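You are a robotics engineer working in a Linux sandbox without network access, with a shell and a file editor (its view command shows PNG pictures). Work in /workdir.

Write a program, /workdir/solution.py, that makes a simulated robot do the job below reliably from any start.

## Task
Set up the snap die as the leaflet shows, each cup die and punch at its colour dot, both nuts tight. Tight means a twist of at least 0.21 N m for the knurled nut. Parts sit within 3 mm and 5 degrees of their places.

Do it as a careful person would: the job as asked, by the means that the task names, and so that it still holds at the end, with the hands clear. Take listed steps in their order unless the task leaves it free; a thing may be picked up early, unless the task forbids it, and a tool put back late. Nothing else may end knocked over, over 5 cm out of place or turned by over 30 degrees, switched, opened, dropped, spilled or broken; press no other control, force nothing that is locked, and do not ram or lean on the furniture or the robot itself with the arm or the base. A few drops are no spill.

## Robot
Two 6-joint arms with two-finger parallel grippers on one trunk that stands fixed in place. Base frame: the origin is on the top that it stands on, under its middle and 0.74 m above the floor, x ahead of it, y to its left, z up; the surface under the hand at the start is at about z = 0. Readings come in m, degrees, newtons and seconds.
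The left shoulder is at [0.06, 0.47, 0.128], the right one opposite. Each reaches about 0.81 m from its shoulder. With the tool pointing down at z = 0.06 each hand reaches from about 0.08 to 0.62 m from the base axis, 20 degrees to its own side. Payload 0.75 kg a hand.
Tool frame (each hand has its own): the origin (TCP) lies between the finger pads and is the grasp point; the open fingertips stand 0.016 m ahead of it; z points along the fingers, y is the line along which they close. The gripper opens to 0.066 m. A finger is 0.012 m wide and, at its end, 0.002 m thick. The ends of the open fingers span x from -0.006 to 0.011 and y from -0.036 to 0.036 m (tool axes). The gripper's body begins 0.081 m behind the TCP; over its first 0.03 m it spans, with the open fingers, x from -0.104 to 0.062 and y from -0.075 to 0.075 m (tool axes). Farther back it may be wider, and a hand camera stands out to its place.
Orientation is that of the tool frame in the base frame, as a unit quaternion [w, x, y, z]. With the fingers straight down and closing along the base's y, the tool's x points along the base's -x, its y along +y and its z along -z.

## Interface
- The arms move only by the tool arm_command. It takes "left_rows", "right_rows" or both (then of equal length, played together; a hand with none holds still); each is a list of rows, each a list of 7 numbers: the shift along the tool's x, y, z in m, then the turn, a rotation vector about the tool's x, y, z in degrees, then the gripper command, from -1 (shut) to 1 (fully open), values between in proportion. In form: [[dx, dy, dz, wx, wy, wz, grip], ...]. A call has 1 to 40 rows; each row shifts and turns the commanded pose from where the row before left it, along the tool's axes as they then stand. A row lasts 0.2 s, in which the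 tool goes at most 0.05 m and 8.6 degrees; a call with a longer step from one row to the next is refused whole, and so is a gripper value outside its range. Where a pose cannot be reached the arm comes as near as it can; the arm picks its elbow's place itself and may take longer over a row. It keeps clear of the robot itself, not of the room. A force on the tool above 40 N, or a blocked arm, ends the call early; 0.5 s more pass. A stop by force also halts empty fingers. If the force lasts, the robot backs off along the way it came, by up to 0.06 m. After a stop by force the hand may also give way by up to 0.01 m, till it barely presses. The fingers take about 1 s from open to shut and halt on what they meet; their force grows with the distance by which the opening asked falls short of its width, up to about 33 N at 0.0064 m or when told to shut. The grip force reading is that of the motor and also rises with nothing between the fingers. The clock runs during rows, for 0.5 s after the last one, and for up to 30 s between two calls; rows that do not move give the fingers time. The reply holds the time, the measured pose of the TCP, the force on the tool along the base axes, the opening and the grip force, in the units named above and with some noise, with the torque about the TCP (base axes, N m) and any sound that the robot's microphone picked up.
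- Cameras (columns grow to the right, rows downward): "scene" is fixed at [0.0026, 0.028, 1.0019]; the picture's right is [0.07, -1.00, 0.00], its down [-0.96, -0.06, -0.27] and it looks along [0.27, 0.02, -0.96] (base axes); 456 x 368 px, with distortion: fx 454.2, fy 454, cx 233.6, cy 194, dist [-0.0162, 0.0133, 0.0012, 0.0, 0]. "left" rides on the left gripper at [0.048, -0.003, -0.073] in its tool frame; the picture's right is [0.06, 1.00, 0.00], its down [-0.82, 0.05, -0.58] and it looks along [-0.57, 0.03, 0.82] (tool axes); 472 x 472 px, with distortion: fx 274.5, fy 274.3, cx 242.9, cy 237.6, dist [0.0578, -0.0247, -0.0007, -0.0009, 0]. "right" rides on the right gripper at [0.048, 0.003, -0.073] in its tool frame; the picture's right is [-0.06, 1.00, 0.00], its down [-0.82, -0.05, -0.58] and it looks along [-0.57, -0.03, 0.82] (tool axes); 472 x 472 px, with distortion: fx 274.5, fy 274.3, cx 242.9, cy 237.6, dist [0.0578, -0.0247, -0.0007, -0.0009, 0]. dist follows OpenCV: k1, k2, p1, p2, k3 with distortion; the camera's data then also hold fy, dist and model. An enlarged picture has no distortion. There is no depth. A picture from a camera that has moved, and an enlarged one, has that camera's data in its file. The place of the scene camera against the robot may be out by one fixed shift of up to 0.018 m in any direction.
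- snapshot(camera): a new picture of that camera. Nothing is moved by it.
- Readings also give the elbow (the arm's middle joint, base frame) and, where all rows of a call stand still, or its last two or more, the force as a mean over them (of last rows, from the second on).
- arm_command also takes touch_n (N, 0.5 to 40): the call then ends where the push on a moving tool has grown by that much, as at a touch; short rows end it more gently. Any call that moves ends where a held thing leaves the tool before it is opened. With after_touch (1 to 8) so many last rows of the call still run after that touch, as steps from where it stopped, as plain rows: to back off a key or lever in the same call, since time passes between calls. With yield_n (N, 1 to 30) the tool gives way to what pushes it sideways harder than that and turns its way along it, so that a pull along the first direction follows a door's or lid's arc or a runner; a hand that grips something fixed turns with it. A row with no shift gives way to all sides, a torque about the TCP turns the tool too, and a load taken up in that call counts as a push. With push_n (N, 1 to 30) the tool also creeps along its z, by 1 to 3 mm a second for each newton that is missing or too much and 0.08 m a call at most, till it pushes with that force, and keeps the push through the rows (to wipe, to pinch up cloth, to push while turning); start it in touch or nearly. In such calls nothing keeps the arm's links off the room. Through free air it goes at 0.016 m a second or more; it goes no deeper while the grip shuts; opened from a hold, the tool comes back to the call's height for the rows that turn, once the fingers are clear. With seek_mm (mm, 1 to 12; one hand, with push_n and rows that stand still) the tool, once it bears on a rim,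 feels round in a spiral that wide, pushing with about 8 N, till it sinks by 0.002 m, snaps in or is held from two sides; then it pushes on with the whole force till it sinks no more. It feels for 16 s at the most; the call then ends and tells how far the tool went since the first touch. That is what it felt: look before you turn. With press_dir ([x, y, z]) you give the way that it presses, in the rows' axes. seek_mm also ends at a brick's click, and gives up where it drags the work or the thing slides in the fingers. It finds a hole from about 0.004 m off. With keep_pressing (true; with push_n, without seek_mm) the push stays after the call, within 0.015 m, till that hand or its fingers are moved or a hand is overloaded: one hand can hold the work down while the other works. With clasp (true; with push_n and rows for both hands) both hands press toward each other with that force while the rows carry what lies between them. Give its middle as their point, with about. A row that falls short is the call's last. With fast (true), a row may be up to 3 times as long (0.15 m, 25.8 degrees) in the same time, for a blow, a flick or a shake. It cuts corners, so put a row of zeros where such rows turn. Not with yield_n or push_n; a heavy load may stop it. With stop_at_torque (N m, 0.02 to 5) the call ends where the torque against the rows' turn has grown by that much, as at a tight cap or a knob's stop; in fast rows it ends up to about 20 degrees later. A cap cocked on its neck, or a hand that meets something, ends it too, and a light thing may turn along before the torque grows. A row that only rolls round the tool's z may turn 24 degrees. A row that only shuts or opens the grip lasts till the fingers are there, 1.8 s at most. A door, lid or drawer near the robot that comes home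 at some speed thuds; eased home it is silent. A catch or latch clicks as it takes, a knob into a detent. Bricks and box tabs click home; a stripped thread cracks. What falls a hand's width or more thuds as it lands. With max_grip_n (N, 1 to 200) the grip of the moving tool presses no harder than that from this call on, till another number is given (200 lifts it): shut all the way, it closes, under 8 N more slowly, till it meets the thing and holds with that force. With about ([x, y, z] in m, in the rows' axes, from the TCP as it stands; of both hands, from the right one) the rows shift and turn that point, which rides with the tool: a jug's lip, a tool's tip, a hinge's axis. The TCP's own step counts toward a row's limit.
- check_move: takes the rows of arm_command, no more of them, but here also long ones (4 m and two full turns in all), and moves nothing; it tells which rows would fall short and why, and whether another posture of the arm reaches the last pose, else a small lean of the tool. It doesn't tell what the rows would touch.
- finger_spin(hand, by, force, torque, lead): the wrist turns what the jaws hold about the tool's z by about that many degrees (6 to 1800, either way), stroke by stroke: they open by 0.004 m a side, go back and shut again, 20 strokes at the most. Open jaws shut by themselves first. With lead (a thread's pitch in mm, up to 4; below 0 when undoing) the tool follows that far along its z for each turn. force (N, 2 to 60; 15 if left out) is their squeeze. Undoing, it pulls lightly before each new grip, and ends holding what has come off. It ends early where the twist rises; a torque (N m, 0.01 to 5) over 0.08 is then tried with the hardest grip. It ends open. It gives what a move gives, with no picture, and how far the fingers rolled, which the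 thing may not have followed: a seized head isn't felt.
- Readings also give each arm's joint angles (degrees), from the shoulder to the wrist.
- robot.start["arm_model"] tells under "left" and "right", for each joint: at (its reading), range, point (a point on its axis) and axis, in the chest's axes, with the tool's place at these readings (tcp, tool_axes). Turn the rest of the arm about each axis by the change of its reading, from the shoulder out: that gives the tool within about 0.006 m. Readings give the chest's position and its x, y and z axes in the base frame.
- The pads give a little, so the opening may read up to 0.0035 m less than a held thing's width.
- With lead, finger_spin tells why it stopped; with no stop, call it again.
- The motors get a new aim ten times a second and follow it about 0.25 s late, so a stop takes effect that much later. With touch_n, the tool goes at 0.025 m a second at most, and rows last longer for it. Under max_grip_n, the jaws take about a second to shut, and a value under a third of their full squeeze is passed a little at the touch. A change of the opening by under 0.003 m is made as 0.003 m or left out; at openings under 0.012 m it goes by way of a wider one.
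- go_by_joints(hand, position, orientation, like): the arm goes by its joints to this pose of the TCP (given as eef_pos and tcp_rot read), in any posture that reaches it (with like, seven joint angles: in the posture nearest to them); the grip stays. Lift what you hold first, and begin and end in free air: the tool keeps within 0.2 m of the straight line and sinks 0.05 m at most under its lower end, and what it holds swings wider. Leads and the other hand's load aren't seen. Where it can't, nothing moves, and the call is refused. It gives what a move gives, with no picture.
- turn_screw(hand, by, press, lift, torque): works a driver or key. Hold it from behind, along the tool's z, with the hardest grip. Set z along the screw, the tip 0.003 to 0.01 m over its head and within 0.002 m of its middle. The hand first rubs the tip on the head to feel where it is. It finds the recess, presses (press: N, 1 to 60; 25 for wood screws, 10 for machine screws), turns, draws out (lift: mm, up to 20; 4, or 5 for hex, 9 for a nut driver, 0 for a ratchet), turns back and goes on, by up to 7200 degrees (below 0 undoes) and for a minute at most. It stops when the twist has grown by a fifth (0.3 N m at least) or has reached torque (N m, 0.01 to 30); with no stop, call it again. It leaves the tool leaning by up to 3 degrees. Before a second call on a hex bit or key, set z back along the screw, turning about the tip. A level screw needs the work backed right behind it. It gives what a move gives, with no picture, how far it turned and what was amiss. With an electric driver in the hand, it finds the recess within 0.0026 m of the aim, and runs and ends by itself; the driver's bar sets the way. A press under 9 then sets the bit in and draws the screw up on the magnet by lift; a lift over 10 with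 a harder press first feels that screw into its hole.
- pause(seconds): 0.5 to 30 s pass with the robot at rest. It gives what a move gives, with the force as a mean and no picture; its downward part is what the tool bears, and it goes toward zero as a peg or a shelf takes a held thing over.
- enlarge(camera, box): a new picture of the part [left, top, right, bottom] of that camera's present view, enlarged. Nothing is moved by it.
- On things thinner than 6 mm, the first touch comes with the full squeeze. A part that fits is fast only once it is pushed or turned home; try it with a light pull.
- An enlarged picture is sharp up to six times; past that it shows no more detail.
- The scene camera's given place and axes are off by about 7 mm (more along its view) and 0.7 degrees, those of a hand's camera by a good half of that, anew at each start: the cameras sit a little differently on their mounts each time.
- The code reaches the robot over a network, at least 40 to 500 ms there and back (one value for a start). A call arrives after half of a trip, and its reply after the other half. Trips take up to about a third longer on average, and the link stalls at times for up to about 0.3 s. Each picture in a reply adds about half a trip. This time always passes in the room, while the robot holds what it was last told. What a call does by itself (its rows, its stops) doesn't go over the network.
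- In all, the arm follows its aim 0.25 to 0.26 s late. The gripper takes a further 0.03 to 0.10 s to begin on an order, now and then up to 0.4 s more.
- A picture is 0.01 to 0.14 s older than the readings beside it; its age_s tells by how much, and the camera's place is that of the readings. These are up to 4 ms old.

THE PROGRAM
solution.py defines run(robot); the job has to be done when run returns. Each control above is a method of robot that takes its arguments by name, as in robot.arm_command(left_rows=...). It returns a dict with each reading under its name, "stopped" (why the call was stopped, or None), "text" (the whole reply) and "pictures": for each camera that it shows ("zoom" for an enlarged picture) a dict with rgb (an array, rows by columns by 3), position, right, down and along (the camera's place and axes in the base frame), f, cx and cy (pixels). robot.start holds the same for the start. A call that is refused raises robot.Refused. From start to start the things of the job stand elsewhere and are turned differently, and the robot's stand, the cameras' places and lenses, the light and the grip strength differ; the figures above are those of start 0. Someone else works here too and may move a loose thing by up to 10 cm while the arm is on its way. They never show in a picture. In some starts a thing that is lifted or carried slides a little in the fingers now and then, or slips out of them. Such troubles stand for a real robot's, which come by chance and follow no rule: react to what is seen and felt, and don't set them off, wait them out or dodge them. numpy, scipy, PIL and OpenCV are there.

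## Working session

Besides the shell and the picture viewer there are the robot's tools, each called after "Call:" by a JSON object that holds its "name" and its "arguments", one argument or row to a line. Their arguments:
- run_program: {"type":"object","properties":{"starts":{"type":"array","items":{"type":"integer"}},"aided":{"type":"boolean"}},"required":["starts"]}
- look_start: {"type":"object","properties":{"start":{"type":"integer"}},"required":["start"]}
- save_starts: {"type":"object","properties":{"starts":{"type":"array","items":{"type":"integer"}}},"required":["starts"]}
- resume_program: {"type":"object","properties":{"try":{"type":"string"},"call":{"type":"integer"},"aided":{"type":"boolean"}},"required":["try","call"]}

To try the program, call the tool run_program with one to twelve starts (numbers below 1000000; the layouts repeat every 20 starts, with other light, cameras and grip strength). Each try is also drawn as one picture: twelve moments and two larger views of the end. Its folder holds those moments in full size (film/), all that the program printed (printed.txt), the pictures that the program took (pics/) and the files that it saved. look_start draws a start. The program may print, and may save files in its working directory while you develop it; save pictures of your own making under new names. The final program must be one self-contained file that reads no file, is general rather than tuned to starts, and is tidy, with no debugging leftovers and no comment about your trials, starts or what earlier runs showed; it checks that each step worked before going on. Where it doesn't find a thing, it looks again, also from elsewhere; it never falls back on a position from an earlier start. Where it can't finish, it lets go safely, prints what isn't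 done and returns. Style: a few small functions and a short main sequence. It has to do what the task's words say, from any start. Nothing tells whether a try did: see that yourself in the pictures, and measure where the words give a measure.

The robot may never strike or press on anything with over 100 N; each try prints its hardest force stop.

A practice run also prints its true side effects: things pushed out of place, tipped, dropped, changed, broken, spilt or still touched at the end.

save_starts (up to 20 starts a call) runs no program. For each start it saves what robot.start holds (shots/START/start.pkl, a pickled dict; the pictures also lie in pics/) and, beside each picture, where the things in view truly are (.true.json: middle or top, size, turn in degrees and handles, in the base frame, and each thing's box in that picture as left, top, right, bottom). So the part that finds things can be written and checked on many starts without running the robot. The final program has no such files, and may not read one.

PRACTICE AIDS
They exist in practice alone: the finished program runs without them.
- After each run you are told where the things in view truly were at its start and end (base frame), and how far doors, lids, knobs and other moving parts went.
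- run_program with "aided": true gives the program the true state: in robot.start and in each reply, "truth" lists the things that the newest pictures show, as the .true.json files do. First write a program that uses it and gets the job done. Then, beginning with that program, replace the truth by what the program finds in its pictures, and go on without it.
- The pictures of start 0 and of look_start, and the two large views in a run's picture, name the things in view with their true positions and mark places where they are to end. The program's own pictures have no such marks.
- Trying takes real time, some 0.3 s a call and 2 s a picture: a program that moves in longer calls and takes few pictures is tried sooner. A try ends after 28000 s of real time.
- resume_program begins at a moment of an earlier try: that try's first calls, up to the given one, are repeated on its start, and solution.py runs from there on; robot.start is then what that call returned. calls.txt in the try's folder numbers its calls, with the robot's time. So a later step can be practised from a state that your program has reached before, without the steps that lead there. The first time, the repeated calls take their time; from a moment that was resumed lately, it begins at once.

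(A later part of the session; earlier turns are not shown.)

Call:
{"name": "run_program", "arguments": {
  "starts": [201,203,204,205,210,212,213,217,218,219,214,216],
  "aided": true
}}

```text
start 201: the program ran to its end; ended at 1033 s after 469 calls; force stops 0; side effects: none; picture: runs/037_start201/film.png
truly, at the start (base frame, m): cup die middle [0.211, 0.154, 0.022], turned -31.0 degrees; snap punch middle [0.356, -0.355, 0.034], turned 39.0 degrees; cup die middle [0.212, 0.114, 0.022], turned -47.0 degrees; snap punch middle [0.364, -0.183, 0.034], turned 161.0 degrees; cup die middle [0.222, 0.3, 0.022], turned 97.0 degrees; snap punch middle [0.421, -0.292, 0.034], turned -113.0 degrees; die spring middle [0.432, 0.303, 0.032], turned 38.0 degrees; die spring middle [0.39, 0.054, 0.032], turned -117.0 degrees; edge guide middle [0.164, -0.164, 0.007], turned 97.0 degrees; punch plate middle [0.457, -0.068, 0.025], turned -102.0 degrees; knurled nut middle [0.225, -0.184, 0.016], turned -170.0 degrees; knurled nut middle [0.287, -0.339, 0.016], turned 45.0 degrees; die bolster middle [0.315, -0.045, 0.057], turned -90.0 degrees; snap die kit board middle [0.345, -0.045, 0.025], turned -90.0 degrees; snap die leaflet middle [0.612, -0.045, 0.133], turned -90.0 degrees
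truly, at the end (base frame, m): cup die middle [0.307, -0.011, 0.033], turned -22.0 degrees; snap punch middle [0.307, -0.011, 0.079], turned 89.0 degrees; cup die middle [0.307, -0.045, 0.033], turned -107.0 degrees; snap punch middle [0.307, -0.045, 0.079], turned 179.0 degrees; cup die middle [0.307, -0.079, 0.033], turned -34.0 degrees; snap punch middle [0.307, -0.079, 0.079], turned -91.0 degrees; die spring middle [0.308, 0.04, 0.053], turned 56.0 degrees; die spring middle [0.306, -0.13, 0.053], turned -77.0 degrees; edge guide middle [0.344, -0.045, 0.038], turned 90.0 degrees; punch plate middle [0.307, -0.045, 0.084], turned -90.0 degrees; knurled nut middle [0.307, 0.04, 0.099], turned 95.0 degrees; knurled nut middle [0.307, -0.13, 0.099], turned -29.0 degrees; orange t-shirt middle [0.351, -0.568, 0.038], its own corners (two of the hem, then the upper outer ends) [[0.359, -0.648, 0.006], [0.347, -0.577, 0.005], [0.449, -0.519, 0.005], [0.275, -0.623, 0.005]], the middle of its top edge [0.375, -0.481, 0.012], 20% lying open; pressing basket middle [0.36, -0.572, 0.05], turned 0.0 degrees; die bolster middle [0.315, -0.045, 0.057], turned -90.0 degrees; snap die kit board middle [0.345, -0.045, 0.025], turned -90.0 degrees
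The snap die is set up.

start 203: the program ran to its end; ended at 1062 s after 479 calls; force stops 0; side effects: none; picture: runs/037_start203/film.png
truly, at the start (base frame, m): cup die middle [0.206, 0.211, 0.022], turned 34.0 degrees; snap punch middle [0.389, -0.411, 0.034], turned -62.0 degrees; cup die middle [0.258, 0.099, 0.022], turned -124.0 degrees; snap punch middle [0.381, -0.207, 0.034], turned -113.0 degrees; cup die middle [0.227, 0.263, 0.022], turned -138.0 degrees; snap punch middle [0.422, -0.283, 0.034], turned 95.0 degrees; die spring middle [0.452, 0.327, 0.032], turned -19.0 degrees; die spring middle [0.315, 0.24, 0.032], turned 9.0 degrees; edge guide middle [0.197, 0.015, 0.016], turned 176.0 degrees; punch plate middle [0.456, 0.045, 0.023], turned 78.0 degrees; knurled nut middle [0.217, -0.22, 0.016], turned 26.0 degrees; knurled nut middle [0.232, -0.335, 0.016], turned 50.0 degrees; die bolster middle [0.315, -0.045, 0.057], turned -90.0 degrees; snap die kit board middle [0.345, -0.045, 0.025], turned -90.0 degrees; snap die leaflet middle [0.617, -0.071, 0.133], turned -91.0 degrees
truly, at the end (base frame, m): cup die middle [0.307, -0.011, 0.033], turned 34.0 degrees; snap punch middle [0.306, -0.011, 0.079], turned -84.0 degrees; cup die middle [0.307, -0.045, 0.033], turned 175.0 degrees; snap punch middle [0.306, -0.045, 0.079], turned -101.0 degrees; cup die middle [0.307, -0.079, 0.033], turned 145.0 degrees; snap punch middle [0.306, -0.079, 0.079], turned 116.0 degrees; die spring middle [0.307, 0.04, 0.053], turned -29.0 degrees; edge guide middle [0.344, -0.045, 0.038], turned -90.0 degrees; punch plate middle [0.306, -0.045, 0.084], turned 90.0 degrees; knurled nut middle [0.307, 0.04, 0.099],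 turned -117.0 degrees; knurled nut middle [0.307, -0.13, 0.099], turned 20.0 degrees; orange t-shirt middle [0.351, -0.568, 0.038], its own corners (two of the hem, then the upper outer ends) [[0.359, -0.648, 0.006], [0.347, -0.577, 0.005], [0.449, -0.519, 0.005], [0.275, -0.623, 0.005]], the middle of its top edge [0.375, -0.481, 0.012], 20% lying open; pressing basket middle [0.36, -0.572, 0.05], turned 0.0 degrees; die bolster middle [0.315, -0.045, 0.057], turned -90.0 degrees; snap die kit board middle [0.345, -0.045, 0.025], turned -90.0 degrees
green cup die: it is not where it was
The snap die is set up.

start 204: the program ran to its end; ended at 1033 s after 472 calls; force stops 0; side effects: none; picture: runs/037_start204/film.png
truly, at the start (base frame, m): cup die middle [0.214, 0.171, 0.022], turned 11.0 degrees; snap punch middle [0.358, -0.358, 0.034], turned 135.0 degrees; cup die middle [0.166, 0.118, 0.013], turned 103.0 degrees; snap punch middle [0.46, -0.228, 0.034], turned 104.0 degrees; cup die middle [0.194, 0.234, 0.022], turned 31.0 degrees; snap punch middle [0.446, -0.301, 0.034], turned -42.0 degrees; die spring middle [0.348, 0.333, 0.032], turned -164.0 degrees; die spring middle [0.374, 0.116, 0.032], turned 21.0 degrees; edge guide middle [0.222, -0.128, 0.016], turned -122.0 degrees; punch plate middle [0.42, -0.013, 0.024], turned 70.0 degrees; knurled nut middle [0.297, -0.274, 0.016], turned -1.0 degrees; knurled nut middle [0.275, -0.336, 0.016], turned -58.0 degrees; die bolster middle [0.315, -0.045, 0.057], turned -90.0 degrees; snap die kit board middle [0.345, -0.045, 0.025], turned -90.0 degrees; snap die leaflet middle [0.614, -0.093, 0.133], turned -90.0 degrees
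truly, at the end (base frame, m): cup die middle [0.307, -0.011, 0.033], turned 1.0 degrees; snap punch middle [0.308, -0.011, 0.079], turned -177.0 degrees; cup die middle [0.308, -0.045, 0.033], turned 13.0 degrees; snap punch middle [0.308, -0.044, 0.079], turned 115.0 degrees; cup die middle [0.307, -0.079, 0.033], turned -71.0 degrees; snap punch middle [0.307, -0.079, 0.079], turned -43.0 degrees; die spring middle [0.307, 0.04, 0.053], turned 175.0 degrees; die spring middle [0.307, -0.13, 0.053], turned 12.0 degrees; punch plate middle [0.307, -0.045, 0.084], turned 90.0 degrees; knurled nut middle [0.307, 0.04, 0.099], turned -141.0 degrees; knurled nut middle [0.307, -0.13, 0.099], turned -128.0 degrees; orange t-shirt middle [0.351, -0.568, 0.038], its own corners (two of the hem, then the upper outer ends) [[0.359, -0.648, 0.006], [0.347, -0.577, 0.005], [0.449, -0.519, 0.005], [0.275, -0.623, 0.005]], the middle of its top edge [0.375, -0.481, 0.012], 20% lying open; pressing basket middle [0.36, -0.572, 0.05], turned 0.0 degrees; die bolster middle [0.315, -0.045, 0.057], turned -90.0 degrees; snap die kit board middle [0.345, -0.045, 0.025], turned -90.0 degrees
The snap die is set up.

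start 205: the program ran to its end; ended at 1237 s after 510 calls; force stops 0; side effects: none; picture: runs/037_start205/film.png
truly, at the start (base frame, m): cup die middle [0.28, 0.26, 0.022], turned 145.0 degrees; snap punch middle [0.419, -0.396, 0.034], turned 169.0 degrees; cup die middle [0.215, 0.129, 0.022], turned 96.0 degrees; snap punch middle [0.317, -0.242, 0.034], turned -40.0 degrees; cup die middle [0.281, 0.313, 0.022], turned -147.0 degrees; snap punch middle [0.456, -0.293, 0.034], turned -8.0 degrees; die spring middle [0.46, 0.302, 0.032], turned -9.0 degrees; die spring middle [0.357, 0.189, 0.032], turned -104.0 degrees; edge guide middle [0.155, -0.137, 0.007], turned -89.0 degrees; punch plate middle [0.453, -0.117, 0.024], turned -79.0 degrees; knurled nut middle [0.247, -0.225, 0.016], turned -74.0 degrees; knurled nut middle [0.266, -0.325, 0.016], turned -157.0 degrees; die bolster middle [0.315, -0.045, 0.057], turned -90.0 degrees; snap die kit board middle [0.345, -0.045, 0.025], turned -90.0 degrees; snap die leaflet middle [0.612, -0.045, 0.133], turned -90.0 degrees
truly, at the end (base frame, m): cup die middle [0.307, -0.011, 0.033], turned -105.0 degrees; snap punch middle [0.307, -0.01, 0.079], turned 147.0 degrees; cup die middle [0.307, -0.045, 0.033], turned 84.0 degrees; snap punch middle [0.307, -0.045, 0.079], turned -30.0 degrees; cup die middle [0.307, -0.079, 0.033], turned -86.0 degrees; snap punch middle [0.307, -0.079, 0.079], turned -10.0 degrees; die spring middle [0.307, 0.04, 0.053], turned -19.0 degrees; edge guide middle [0.343, -0.045, 0.038], turned -90.0 degrees; punch plate middle [0.307, -0.045, 0.084], turned -90.0 degrees; knurled nut middle [0.307, 0.04, 0.099], turned -139.0 degrees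; knurled nut middle [0.307, -0.13, 0.099], turned 149.0 degrees; orange t-shirt middle [0.351, -0.568, 0.038], its own corners (two of the hem, then the upper outer ends) [[0.359, -0.648, 0.006], [0.347, -0.577, 0.005], [0.449, -0.519, 0.005], [0.275, -0.623, 0.005]], the middle of its top edge [0.375, -0.481, 0.012], 20% lying open; pressing basket middle [0.36, -0.572, 0.05], turned 0.0 degrees; die bolster middle [0.315, -0.045, 0.057], turned -90.0 degrees; snap die kit board middle [0.345, -0.045, 0.025], turned -90.0 degrees
red cup die: it is not where it was
The snap die is set up.

start 210: the program ran to its end; ended at 1237 s after 482 calls; force stops 0; side effects: none; picture: runs/037_start210/film.png
truly, at the start (base frame, m): cup die middle [0.175, 0.226, 0.013], turned -177.0 degrees; snap punch middle [0.333, -0.341, 0.034], turned 3.0 degrees; cup die middle [0.244, 0.145, 0.022], turned -23.0 degrees; cup die middle [0.221, 0.295, 0.022], turned -20.0 degrees; snap punch middle [0.429, -0.274, 0.034], turned -67.0 degrees; die spring middle [0.415, 0.324, 0.032], turned -169.0 degrees; die spring middle [0.331, 0.14, 0.032], turned -34.0 degrees; edge guide middle [0.164, -0.165, 0.012], turned 119.0 degrees; punch plate middle [0.427, 0.126, 0.017], turned 110.0 degrees; knurled nut middle [0.238, -0.219, 0.016], turned -149.0 degrees; knurled nut middle [0.257, -0.271, 0.016], turned 60.0 degrees; die bolster middle [0.315, -0.045, 0.057], turned -90.0 degrees; snap die kit board middle [0.345, -0.045, 0.025], turned -90.0 degrees; snap die leaflet middle [0.616, -0.07, 0.133], turned -91.0 degrees
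truly, at the end (base frame, m): cup die middle [0.307, -0.011, 0.033], turned 90.0 degrees; snap punch middle [0.307, -0.011, 0.079], turned 41.0 degrees; cup die middle [0.307, -0.045, 0.033], turned -83.0 degrees; snap punch middle [0.307, -0.045, 0.079], turned 13.0 degrees; cup die middle [0.307, -0.079, 0.033], turned -138.0 degrees; snap punch middle [0.306, -0.079, 0.079], turned -37.0 degrees; die spring middle [0.307, 0.04, 0.053], turned -144.0 degrees; die spring middle [0.307, -0.13, 0.053], turned -86.0 degrees; edge guide middle [0.344, -0.045, 0.038], turned 90.0 degrees; punch plate middle [0.307, -0.045, 0.084], turned 90.0 degrees; knurled nut middle [0.307, 0.04, 0.099], turned -110.0 degrees; knurled nut middle [0.307, -0.13, 0.099], turned -18.0 degrees; orange t-shirt middle [0.351, -0.568, 0.038], its own corners (two of the hem, then the upper outer ends) [[0.359, -0.648, 0.006], [0.347, -0.577, 0.005], [0.449, -0.519, 0.005], [0.275, -0.623, 0.005]], the middle of its top edge [0.375, -0.481, 0.012], 20% lying open; pressing basket middle [0.36, -0.572, 0.05], turned 0.0 degrees; die bolster middle [0.315, -0.045, 0.057], turned -90.0 degrees; snap die kit board middle [0.345, -0.045, 0.025], turned -90.0 degrees
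The snap die is set up.

start 212: the program ran to its end; ended at 1057 s after 465 calls; force stops 0; side effects: none; picture: runs/037_start212/film.png
truly, at the start (base frame, m): cup die middle [0.197, 0.17, 0.022], turned 20.0 degrees; snap punch middle [0.344, -0.36, 0.034], turned -10.0 degrees; cup die middle [0.254, 0.122, 0.022], turned 170.0 degrees; snap punch middle [0.43, -0.198, 0.034], turned 64.0 degrees; cup die middle [0.274, 0.28, 0.022], turned 119.0 degrees; snap punch middle [0.312, -0.28, 0.034], turned 18.0 degrees; die spring middle [0.325, 0.336, 0.032], turned 36.0 degrees; die spring middle [0.401, 0.154, 0.032], turned -123.0 degrees; edge guide middle [0.176, -0.185, 0.015], turned -40.0 degrees; punch plate middle [0.435, 0.009, 0.025], turned 85.0 degrees; knurled nut middle [0.285, -0.225, 0.016], turned -90.0 degrees; knurled nut middle [0.256, -0.33, 0.016], turned 173.0 degrees; die bolster middle [0.315, -0.045, 0.057], turned -90.0 degrees; snap die kit board middle [0.345, -0.045, 0.025], turned -90.0 degrees; snap die leaflet middle [0.612, -0.045, 0.133], turned -90.0 degrees
truly, at the end (base frame, m): cup die middle [0.306, -0.011, 0.033], turned 17.0 degrees; snap punch middle [0.306, -0.011, 0.079], turned -75.0 degrees; cup die middle [0.306, -0.045, 0.033], turned 107.0 degrees; snap punch middle [0.306, -0.045, 0.079], turned 74.0 degrees; cup die middle [0.306, -0.079, 0.033], turned 13.0 degrees; snap punch middle [0.306, -0.079, 0.079], turned 15.0 degrees; die spring middle [0.306, 0.04, 0.053], turned 41.0 degrees; edge guide middle [0.343, -0.045, 0.038], turned 90.0 degrees; punch plate middle [0.306, -0.045, 0.084], turned 90.0 degrees; knurled nut middle [0.307, 0.04, 0.099], turned -177.0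 degrees; knurled nut middle [0.307, -0.13, 0.099], turned 160.0 degrees; orange t-shirt middle [0.351, -0.568, 0.038], its own corners (two of the hem, then the upper outer ends) [[0.359, -0.648, 0.006], [0.347, -0.577, 0.005], [0.449, -0.519, 0.005], [0.275, -0.623, 0.005]], the middle of its top edge [0.375, -0.481, 0.012], 20% lying open; pressing basket middle [0.36, -0.572, 0.05], turned 0.0 degrees; die bolster middle [0.315, -0.045, 0.057], turned -90.0 degrees; snap die kit board middle [0.345, -0.045, 0.025], turned -90.0 degrees
The snap die is set up.

start 213: the program ran to its end; ended at 1153 s after 445 calls; force stops 0; side effects: none; picture: runs/037_start213/film.png
truly, at the start (base frame, m): cup die middle [0.178, 0.185, 0.013], turned -116.0 degrees; snap punch middle [0.339, -0.421, 0.034], turned -64.0 degrees; cup die middle [0.247, 0.12, 0.022], turned 101.0 degrees; snap punch middle [0.334, -0.25, 0.034], turned 95.0 degrees; cup die middle [0.206, 0.233, 0.022], turned -69.0 degrees; snap punch middle [0.357, -0.325, 0.034], turned 140.0 degrees; die spring middle [0.475, 0.178, 0.032], turned 176.0 degrees; die spring middle [0.333, 0.24, 0.032], turned -81.0 degrees; edge guide middle [0.191, -0.077, 0.016], turned -69.0 degrees; punch plate middle [0.447, 0.029, 0.024], turned -110.0 degrees; knurled nut middle [0.206, -0.236, 0.016], turned 141.0 degrees; knurled nut middle [0.247, -0.305, 0.016], turned -173.0 degrees; die bolster middle [0.315, -0.045, 0.057], turned -90.0 degrees; snap die kit board middle [0.345, -0.045, 0.025], turned -90.0 degrees; snap die leaflet middle [0.618, -0.029, 0.133], turned -88.0 degrees
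truly, at the end (base frame, m): cup die middle [0.307, -0.011, 0.033], turned 174.0 degrees; snap punch middle [0.307, -0.011, 0.079], turned -84.0 degrees; cup die middle [0.307, -0.045, 0.033], turned 11.0 degrees; snap punch middle [0.307, -0.044, 0.079], turned 107.0 degrees; cup die middle [0.307, -0.079, 0.033], turned -164.0 degrees; snap punch middle [0.307, -0.079, 0.079], turned 100.0 degrees; die spring middle [0.307, -0.13, 0.053], turned 164.0 degrees; die spring middle [0.308, 0.04, 0.053], turned -85.0 degrees; edge guide middle [0.344, -0.045, 0.038], turned -90.0 degrees; punch plate middle [0.307, -0.045, 0.084], turned -90.0 degrees; knurled nut middle [0.307, 0.04, 0.099], turned 82.0 degrees; knurled nut middle [0.307, -0.13, 0.099], turned 115.0 degrees; orange t-shirt middle [0.351, -0.568, 0.038], its own corners (two of the hem, then the upper outer ends) [[0.359, -0.648, 0.006], [0.347, -0.577, 0.005], [0.449, -0.519, 0.005], [0.275, -0.623, 0.005]], the middle of its top edge [0.375, -0.481, 0.012], 20% lying open; pressing basket middle [0.36, -0.572, 0.05], turned 0.0 degrees; die bolster middle [0.315, -0.045, 0.057], turned -90.0 degrees; snap die kit board middle [0.345, -0.045, 0.025], turned -90.0 degrees
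yellow cup die: it is not where it was
The snap die is set up.

start 217: the program ran to its end; ended at 904 s after 429 calls; force stops 0; side effects: none; picture: runs/037_start217/film.png
truly, at the start (base frame, m): cup die middle [0.158, 0.116, 0.013], turned 93.0 degrees; snap punch middle [0.307, -0.39, 0.034], turned 85.0 degrees; cup die middle [0.208, 0.092, 0.022], turned 95.0 degrees; snap punch middle [0.309, -0.209, 0.034], turned -84.0 degrees; cup die middle [0.197, 0.233, 0.022], turned 28.0 degrees; snap punch middle [0.355, -0.339, 0.034], turned 116.0 degrees; die spring middle [0.459, 0.271, 0.032], turned -43.0 degrees; die spring middle [0.366, 0.133, 0.032], turned 115.0 degrees; edge guide middle [0.145, -0.007, 0.007], turned 106.0 degrees; punch plate middle [0.427, -0.063, 0.025], turned 103.0 degrees; knurled nut middle [0.221, -0.174, 0.016], turned -47.0 degrees; knurled nut middle [0.187, -0.316, 0.016], turned -49.0 degrees; die bolster middle [0.315, -0.045, 0.057], turned -90.0 degrees; snap die kit board middle [0.345, -0.045, 0.025], turned -90.0 degrees; snap die leaflet middle [0.621, -0.123, 0.133], turned -89.0 degrees
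truly, at the end (base frame, m): cup die middle [0.307, -0.011, 0.033], turned 74.0 degrees; snap punch middle [0.307, -0.012, 0.079], turned 66.0 degrees; cup die middle [0.307, -0.045, 0.033], turned 54.0 degrees; snap punch middle [0.307, -0.046, 0.079], turned -66.0 degrees; cup die middle [0.306, -0.079, 0.033], turned -72.0 degrees; snap punch middle [0.307, -0.08, 0.079], turned 156.0 degrees; die spring middle [0.307, 0.04, 0.053], turned -41.0 degrees; die spring middle [0.307, -0.131, 0.053], turned 96.0 degrees; edge guide middle [0.343, -0.045, 0.038], turned 90.0 degrees; punch plate middle [0.307, -0.046, 0.084], turned 90.0 degrees; knurled nut middle [0.307, 0.04, 0.099], turned -101.0 degrees; knurled nut middle [0.307, -0.13, 0.099], turned -122.0 degrees; orange t-shirt middle [0.351, -0.568, 0.038], its own corners (two of the hem, then the upper outer ends) [[0.359, -0.648, 0.006], [0.347, -0.577, 0.005], [0.449, -0.519, 0.005], [0.275, -0.623, 0.005]], the middle of its top edge [0.375, -0.481, 0.012], 20% lying open; pressing basket middle [0.36, -0.572, 0.05], turned 0.0 degrees; die bolster middle [0.315, -0.045, 0.057], turned -90.0 degrees; snap die kit board middle [0.345, -0.045, 0.025], turned -90.0 degrees
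The snap die is set up.

start 218: the program ran to its end; ended at 1081 s after 479 calls; force stops 0; side effects: none; picture: runs/037_start218/film.png
truly, at the start (base frame, m): cup die middle [0.175, 0.18, 0.013], turned 43.0 degrees; snap punch middle [0.313, -0.362, 0.034], turned -99.0 degrees; cup die middle [0.197, 0.11, 0.022], turned 66.0 degrees; snap punch middle [0.333, -0.244, 0.034], turned 68.0 degrees; cup die middle [0.296, 0.303, 0.022], turned -138.0 degrees; snap punch middle [0.339, -0.305, 0.034], turned 176.0 degrees; die spring middle [0.487, 0.227, 0.032], turned -167.0 degrees; die spring middle [0.394, 0.118, 0.032], turned 149.0 degrees; edge guide middle [0.183, -0.044, 0.016], turned 151.0 degrees; punch plate middle [0.442, -0.131, 0.024], turned 100.0 degrees; knurled nut middle [0.158, -0.241, 0.007], turned 147.0 degrees; knurled nut middle [0.242, -0.321, 0.016], turned 3.0 degrees; die bolster middle [0.315, -0.045, 0.057], turned -90.0 degrees; snap die kit board middle [0.345, -0.045, 0.025], turned -90.0 degrees; snap die leaflet middle [0.621, -0.072, 0.133], turned -90.0 degrees
truly, at the end (base frame, m): cup die middle [0.307, -0.012, 0.033], turned 152.0 degrees; snap punch middle [0.306, -0.012, 0.079], turned -155.0 degrees; cup die middle [0.306, -0.045, 0.033], turned 15.0 degrees; snap punch middle [0.306, -0.046, 0.079], turned 101.0 degrees; cup die middle [0.306, -0.079, 0.033], turned -88.0 degrees; snap punch middle [0.307, -0.079, 0.079], turned 174.0 degrees; die spring middle [0.307, 0.039, 0.053], turned -156.0 degrees; edge guide middle [0.344, -0.045, 0.038], turned -90.0 degrees; punch plate middle [0.306, -0.045, 0.084], turned 90.0 degrees; knurled nut middle [0.307, 0.04, 0.099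], turned -73.0 degrees; knurled nut middle [0.306, -0.13, 0.099], turned -37.0 degrees; orange t-shirt middle [0.351, -0.568, 0.038], its own corners (two of the hem, then the upper outer ends) [[0.359, -0.648, 0.006], [0.347, -0.577, 0.005], [0.449, -0.519, 0.005], [0.275, -0.623, 0.005]], the middle of its top edge [0.375, -0.481, 0.012], 20% lying open; pressing basket middle [0.36, -0.572, 0.05], turned 0.0 degrees; die bolster middle [0.315, -0.045, 0.057], turned -90.0 degrees; snap die kit board middle [0.345, -0.045, 0.025], turned -90.0 degrees
red cup die: it slipped out of the fingers
The snap die is set up.

start 219: the program ran to its end; ended at 1091 s after 436 calls; force stops 0; side effects: none; picture: runs/037_start219/film.png
truly, at the start (base frame, m): cup die middle [0.228, 0.136, 0.022], turned 123.0 degrees; snap punch middle [0.347, -0.373, 0.034], turned 134.0 degrees; cup die middle [0.175, 0.097, 0.013], turned -34.0 degrees; snap punch middle [0.333, -0.18, 0.034], turned 69.0 degrees; cup die middle [0.204, 0.196, 0.022], turned -34.0 degrees; snap punch middle [0.331, -0.279, 0.034], turned 116.0 degrees; die spring middle [0.314, 0.324, 0.032], turned -85.0 degrees; die spring middle [0.354, 0.112, 0.032], turned -4.0 degrees; edge guide middle [0.186, -0.134, 0.016], turned 177.0 degrees; punch plate middle [0.414, 0.006, 0.025], turned -79.0 degrees; knurled nut middle [0.279, -0.206, 0.016], turned -94.0 degrees; knurled nut middle [0.198, -0.268, 0.016], turned -115.0 degrees; die bolster middle [0.315, -0.045, 0.057], turned -90.0 degrees; snap die kit board middle [0.345, -0.045, 0.025], turned -90.0 degrees; snap die leaflet middle [0.616, -0.044, 0.133], turned -89.0 degrees
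truly, at the end (base frame, m): cup die middle [0.307, -0.011, 0.033], turned 113.0 degrees; snap punch middle [0.307, -0.01, 0.079], turned 164.0 degrees; cup die middle [0.307, -0.045, 0.033], turned -54.0 degrees; snap punch middle [0.307, -0.044, 0.079], turned 75.0 degrees; cup die middle [0.307, -0.079, 0.033], turned -95.0 degrees; snap punch middle [0.307, -0.078, 0.079], turned 116.0 degrees; die spring middle [0.306, 0.041, 0.053], turned -70.0 degrees; die spring middle [0.307, -0.129, 0.053], turned -73.0 degrees; edge guide middle [0.344, -0.045, 0.038], turned -90.0 degrees; punch plate middle [0.306, -0.045, 0.084], turned -90.0 degrees; knurled nut middle [0.307, 0.04, 0.099], turned -172.0 degrees; knurled nut middle [0.307, -0.13, 0.099], turned 170.0 degrees; orange t-shirt middle [0.351, -0.568, 0.038], its own corners (two of the hem, then the upper outer ends) [[0.359, -0.648, 0.006], [0.347, -0.577, 0.005], [0.449, -0.519, 0.005], [0.275, -0.623, 0.005]], the middle of its top edge [0.375, -0.481, 0.012], 20% lying open; pressing basket middle [0.36, -0.572, 0.05], turned 0.0 degrees; die bolster middle [0.315, -0.045, 0.057], turned -90.0 degrees; snap die kit board middle [0.345, -0.045, 0.025], turned -90.0 degrees
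The snap die is set up.

start 214: the program ran to its end; ended at 1058 s after 463 calls; force stops 0; side effects: none; picture: runs/037_start214/film.png
truly, at the start (base frame, m): cup die middle [0.239, 0.22, 0.022], turned -115.0 degrees; cup die middle [0.141, 0.104, 0.013], turned 44.0 degrees; snap punch middle [0.436, -0.183, 0.034], turned -71.0 degrees; cup die middle [0.249, 0.301, 0.022], turned 28.0 degrees; snap punch middle [0.44, -0.267, 0.034], turned -150.0 degrees; die spring middle [0.477, 0.25, 0.032], turned -153.0 degrees; die spring middle [0.329, 0.175, 0.032], turned -76.0 degrees; edge guide middle [0.111, -0.095, 0.007], turned -114.0 degrees; punch plate middle [0.435, -0.045, 0.025], turned -90.0 degrees; knurled nut middle [0.284, -0.244, 0.016], turned 139.0 degrees; knurled nut middle [0.285, -0.295, 0.016], turned -90.0 degrees; die bolster middle [0.315, -0.045, 0.057], turned -90.0 degrees; snap die kit board middle [0.345, -0.045, 0.025], turned -90.0 degrees; snap die leaflet middle [0.612, -0.045, 0.133], turned -90.0 degrees
truly, at the end (base frame, m): cup die middle [0.307, -0.011, 0.033], turned 165.0 degrees; snap punch middle [0.307, -0.011, 0.079], turned 122.0 degrees; cup die middle [0.307, -0.045, 0.033], turned 105.0 degrees; snap punch middle [0.307, -0.045, 0.079], turned -59.0 degrees; cup die middle [0.306, -0.079, 0.033], turned -104.0 degrees; snap punch middle [0.306, -0.079, 0.079], turned -148.0 degrees; die spring middle [0.307, 0.04, 0.053], turned -165.0 degrees; edge guide middle [0.343, -0.045, 0.038], turned -90.0 degrees; punch plate middle [0.307, -0.045, 0.084], turned -90.0 degrees; knurled nut middle [0.307, 0.04, 0.099], turned 38.0 degrees; knurled nut middle [0.307, -0.13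, 0.099], turned -158.0 degrees; orange t-shirt middle [0.351, -0.568, 0.038], its own corners (two of the hem, then the upper outer ends) [[0.359, -0.648, 0.006], [0.347, -0.577, 0.005], [0.449, -0.519, 0.005], [0.275, -0.623, 0.005]], the middle of its top edge [0.375, -0.481, 0.012], 20% lying open; pressing basket middle [0.36, -0.572, 0.05], turned 0.0 degrees; die bolster middle [0.315, -0.045, 0.057], turned -90.0 degrees; snap die kit board middle [0.345, -0.045, 0.025], turned -90.0 degrees
The snap die is set up.

start 216: the program ran to its end; ended at 1048 s after 491 calls; force stops 0; side effects: none; picture: runs/037_start216/film.png
truly, at the start (base frame, m): cup die middle [0.255, 0.135, 0.022], turned -99.0 degrees; snap punch middle [0.332, -0.419, 0.034], turned 94.0 degrees; cup die middle [0.189, 0.107, 0.022], turned -71.0 degrees; snap punch middle [0.42, -0.229, 0.034], turned -33.0 degrees; cup die middle [0.228, 0.265, 0.022], turned -84.0 degrees; snap punch middle [0.359, -0.327, 0.034], turned 147.0 degrees; die spring middle [0.348, 0.282, 0.032], turned -139.0 degrees; die spring middle [0.325, 0.131, 0.032], turned 169.0 degrees; edge guide middle [0.179, 0.013, 0.014], turned -74.0 degrees; punch plate middle [0.439, 0.003, 0.024], turned -100.0 degrees; knurled nut middle [0.214, -0.216, 0.016], turned 139.0 degrees; knurled nut middle [0.218, -0.271, 0.016], turned 27.0 degrees; die bolster middle [0.315, -0.045, 0.057], turned -90.0 degrees; snap die kit board middle [0.345, -0.045, 0.025], turned -90.0 degrees; snap die leaflet middle [0.62, -0.03, 0.133], turned -89.0 degrees
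truly, at the end (base frame, m): cup die middle [0.307, -0.011, 0.033], turned -152.0 degrees; snap punch middle [0.307, -0.011, 0.079], turned -97.0 degrees; cup die middle [0.307, -0.045, 0.033], turned -168.0 degrees; snap punch middle [0.307, -0.045, 0.079], turned -43.0 degrees; cup die middle [0.307, -0.079, 0.033], turned 158.0 degrees; snap punch middle [0.307, -0.079, 0.079], turned -171.0 degrees; die spring middle [0.307, 0.04, 0.053], turned -128.0 degrees; die spring middle [0.307, -0.13, 0.053], turned 110.0 degrees; edge guide middle [0.344, -0.045, 0.038], turned -90.0 degrees; punch plate middle [0.307, -0.045, 0.084], turned -90.0 degrees; knurled nut middle [0.307, 0.04, 0.099], turned 44.0 degrees; knurled nut middle [0.307, -0.13, 0.099], turned -18.0 degrees; orange t-shirt middle [0.351, -0.568, 0.038], its own corners (two of the hem, then the upper outer ends) [[0.359, -0.648, 0.006], [0.347, -0.577, 0.005], [0.449, -0.519, 0.005], [0.275, -0.623, 0.005]], the middle of its top edge [0.375, -0.481, 0.012], 20% lying open; pressing basket middle [0.36, -0.572, 0.05], turned 0.0 degrees; die bolster middle [0.315, -0.045, 0.057], turned -90.0 degrees; snap die kit board middle [0.345, -0.045, 0.025], turned -90.0 degrees
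The snap die is set up.
```

```bash
cd /workdir; for r in runs/037_*; do echo "$r lineups $(grep -c ' lineup' $r/log.txt) lowers $(grep -c ' lower ' $r/log.txt) moves $(grep -c ' move ' $r/log.txt) strokes $(grep -c ' stroke' $r/log.txt) twists $(grep -c ' twist' $r/log.txt)"; grep -E '!!|>>|TROUBLE' $r/log.txt | cut -c1-150 | head -8; done
```

```text
runs/037_start201 lineups 29 lowers 17 moves 12 strokes 17 twists 3
runs/037_start203 lineups 33 lowers 14 moves 13 strokes 16 twists 2
47/156 TROUBLE it is not where it was
runs/037_start204 lineups 29 lowers 15 moves 13 strokes 16 twists 3
363/832   >> None left hand out of reach, approached as far as the arm can: row 1 (row 1: the arm can't take that pose from this posture; short by 0.0
runs/037_start205 lineups 30 lowers 16 moves 14 strokes 17 twists 2
88/260 TROUBLE it is not where it was
runs/037_start210 lineups 35 lowers 17 moves 13 strokes 16 twists 2
runs/037_start212 lineups 28 lowers 15 moves 14 strokes 16 twists 3
runs/037_start213 lineups 24 lowers 16 moves 14 strokes 17 twists 2
84/260 TROUBLE it is not where it was
runs/037_start214 lineups 26 lowers 14 moves 14 strokes 16 twists 2
runs/037_start216 lineups 33 lowers 16 moves 13 strokes 16 twists 3
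runs/037_start217 lineups 24 lowers 15 moves 13 strokes 16 twists 2
runs/037_start218 lineups 31 lowers 18 moves 15 strokes 16 twists 3
70/203   >> stopped in row 1 (left hand): the held thing left the tool; the commanded pose is now the measured one stopped in row 1 (left hand): the h
70/203 TROUBLE it slipped out of the fingers
runs/037_start219 lineups 26 lowers 14 moves 13 strokes 16 twists 2
```

```bash
cd /workdir; grep -hE ' twist| stroke .* False' runs/037_*/log.txt | cut -c1-130 | head -90
```

```text
341/801 stroke 153.62 False [0.1 -0.8 -2.2] 26.80 -0.04 nut y113 z99
362/826 twist [0.0 7.0 7.0 8.0 12.0 19.0 25.0 26.0 20.0 17.0 11.0 -7.0 14.0 26.0] [0.5 0.5 -0.7] nut y96 z99
368/835 stroke 2.64 False [-0.1 -0.6 -0.2] 27.60 -0.10 nut y108 z99
379/850 twist [0.0 12.0 15.0 23.0 25.0 36.0] [-0.8 0.2 -1.1] nut y95 z99
450/993 stroke 158.46 False [1.1 0.3 -1.0] 26.80 -0.49 nut y-29 z99
459/1008 twist [0.0 45.0] [-0.4 -0.4 -0.6] nut y-29 z99
375/870 stroke 164.41 False [-0.0 -1.3 0.2] 27.00 -0.53 nut y-117 z99
383/881 twist [0.0 36.0] [-0.4 1.9 0.2] nut y-117 z99
455/1019 stroke 106.00 False [0.8 1.7 0.8] 27.10 -0.44 nut y20 z99
469/1038 twist [0.0 24.0 13.0 7.0 10.0 29.0 46.0] [-1.1 -0.7 0.3] nut y20 z99
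362/830 stroke 167.24 False [1.7 -5.7 0.1] 26.70 -0.43 nut y-143 z99
372/847 twist [0.0 35.0 27.0] [-0.4 2.0 -1.9] nut y-141 z99
379/857 twist [0.0 38.0] [-1.6 0.1 -1.2] nut y-141 z99
448/993 stroke 184.13 False [0.7 0.0 1.4] 26.90 -0.35 nut y-127 z99
462/1008 twist [0.0 16.0 11.0 8.0 6.0 -5.0 17.0 31.0 46.0] [-2.5 -0.5 -0.8] nut y-128 z99
393/994 stroke 155.42 False [0.4 -0.4 -0.3] 27.30 -0.30 nut y-139 z99
402/1011 twist [0.0 38.0] [-0.4 -0.0 -0.3] nut y-139 z99
481/1184 stroke 163.40 False [4.1 2.8 -0.4] 26.90 -0.20 nut y155 z99
500/1210 twist [0.0 21.0 20.0 16.0 11.0 4.0 8.0 4.0 24.0 28.0 34.0 38.0] [-1.4 -0.3 0.0] nut y149 z99
374/996 stroke 123.23 False [0.1 -0.2 1.7] 26.90 -0.43 nut y-110 z99
383/1014 twist [0.0 41.0] [-0.4 2.2 -1.1] nut y-110 z99
456/1182 stroke 144.53 False [0.9 0.3 -1.2] 27.60 -0.44 nut y-17 z99
472/1208 twist [0.0 27.0 23.0 18.0 16.0 9.0 9.0 28.0 46.0] [-1.9 -0.6 -1.4] nut y-18 z99
353/842 stroke 135.65 False [1.1 -1.4 1.2] 26.70 -0.06 nut y-157 z99
369/862 twist [0.0 10.0 6.0 9.0 16.0 17.0 21.0 26.0 32.0 36.0] [0.6 2.5 1.3] nut y-177 z99
440/1007 stroke 120.28 False [0.5 1.9 -0.8] 27.00 -0.24 nut y160 z99
449/1021 twist [0.0 30.0 23.0] [-0.9 -0.7 -0.9] nut y160 z99
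455/1029 twist [0.0 40.0] [1.3 -2.3 0.9] nut y160 z99
352/950 stroke 109.60 False [1.3 -1.1 -2.3] 27.50 -0.39 nut y82 z99
361/967 twist [0.0 36.0] [-1.7 -0.1 2.0] nut y82 z99
428/1114 stroke 162.20 False [1.4 0.0 -0.8] 26.90 -0.25 nut y115 z99
435/1125 twist [0.0 51.0] [-0.2 -0.4 -0.2] nut y115 z99
352/852 stroke 191.41 False [-3.2 -8.0 -1.1] 24.80 -0.40 nut y39 z99
368/873 twist [0.0 16.0 12.0 8.0 7.0 -4.0 13.0 31.0 37.0] [1.6 4.8 1.0] nut y38 z99
439/1014 stroke 220.17 False [9.5 -3.3 -0.0] 23.60 -0.28 nut y-157 z99
453/1034 twist [0.0 6.0 3.0 -1.0 14.0 31.0 39.0] [-3.4 -1.2 -0.3] nut y-158 z99
382/854 stroke 103.87 False [-0.1 -0.4 -0.2] 26.90 -0.14 nut y55 z99
397/873 twist [0.0 5.0 17.0 16.0 26.0 31.0 35.0 40.0] [0.3 0.5 -2.5] nut y44 z99
463/995 stroke 110.40 False [0.5 1.9 -1.0] 27.20 -0.50 nut y-18 z99
473/1010 twist [0.0 30.0 22.0] [-1.3 -0.8 0.2] nut y-18 z99
481/1022 twist [0.0 41.0] [0.8 -1.5 0.1] nut y-18 z99
321/713 stroke 104.38 False [0.1 -0.2 -1.6] 26.90 -0.06 nut y-89 z99
337/733 twist [0.0 9.0 8.0 16.0 18.0 20.0 26.0 33.0 38.0] [0.7 1.4 2.2] nut y-101 z99
407/865 stroke 142.97 False [0.8 -0.2 1.3] 26.90 -0.40 nut y-122 z99
419/880 twist [0.0 15.0 14.0 6.0 17.0 36.0] [-0.9 -0.4 -1.5] nut y-122 z99
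376/890 stroke 155.32 False [0.3 -0.5 -2.1] 27.20 -0.22 nut y-67 z99
387/905 twist [0.0 30.0 26.0 27.0 22.0] [0.1 1.7 -1.4] nut y-69 z99
394/914 twist [0.0 29.0 36.0] [-2.1 -0.0 0.9] nut y-73 z99
462/1046 stroke 91.73 False [1.0 -0.1 -0.3] 27.00 -0.34 nut y-37 z99
469/1057 twist [0.0 55.0] [-0.9 -0.9 0.4] nut y-37 z99
327/862 stroke 140.36 False [-0.4 0.0 -0.1] 26.60 -0.09 nut y-157 z99
343/886 twist [0.0 11.0 5.0 9.0 17.0 24.0 26.0 33.0 38.0] [0.6 3.0 0.3] nut y-172 z99
413/1041 stroke 146.38 False [3.4 4.6 0.6] 26.60 -0.50 nut y169 z99
426/1063 twist [0.0 12.0 11.0 16.0 27.0 44.0] [-3.3 -1.6 0.1] nut y170 z99
```

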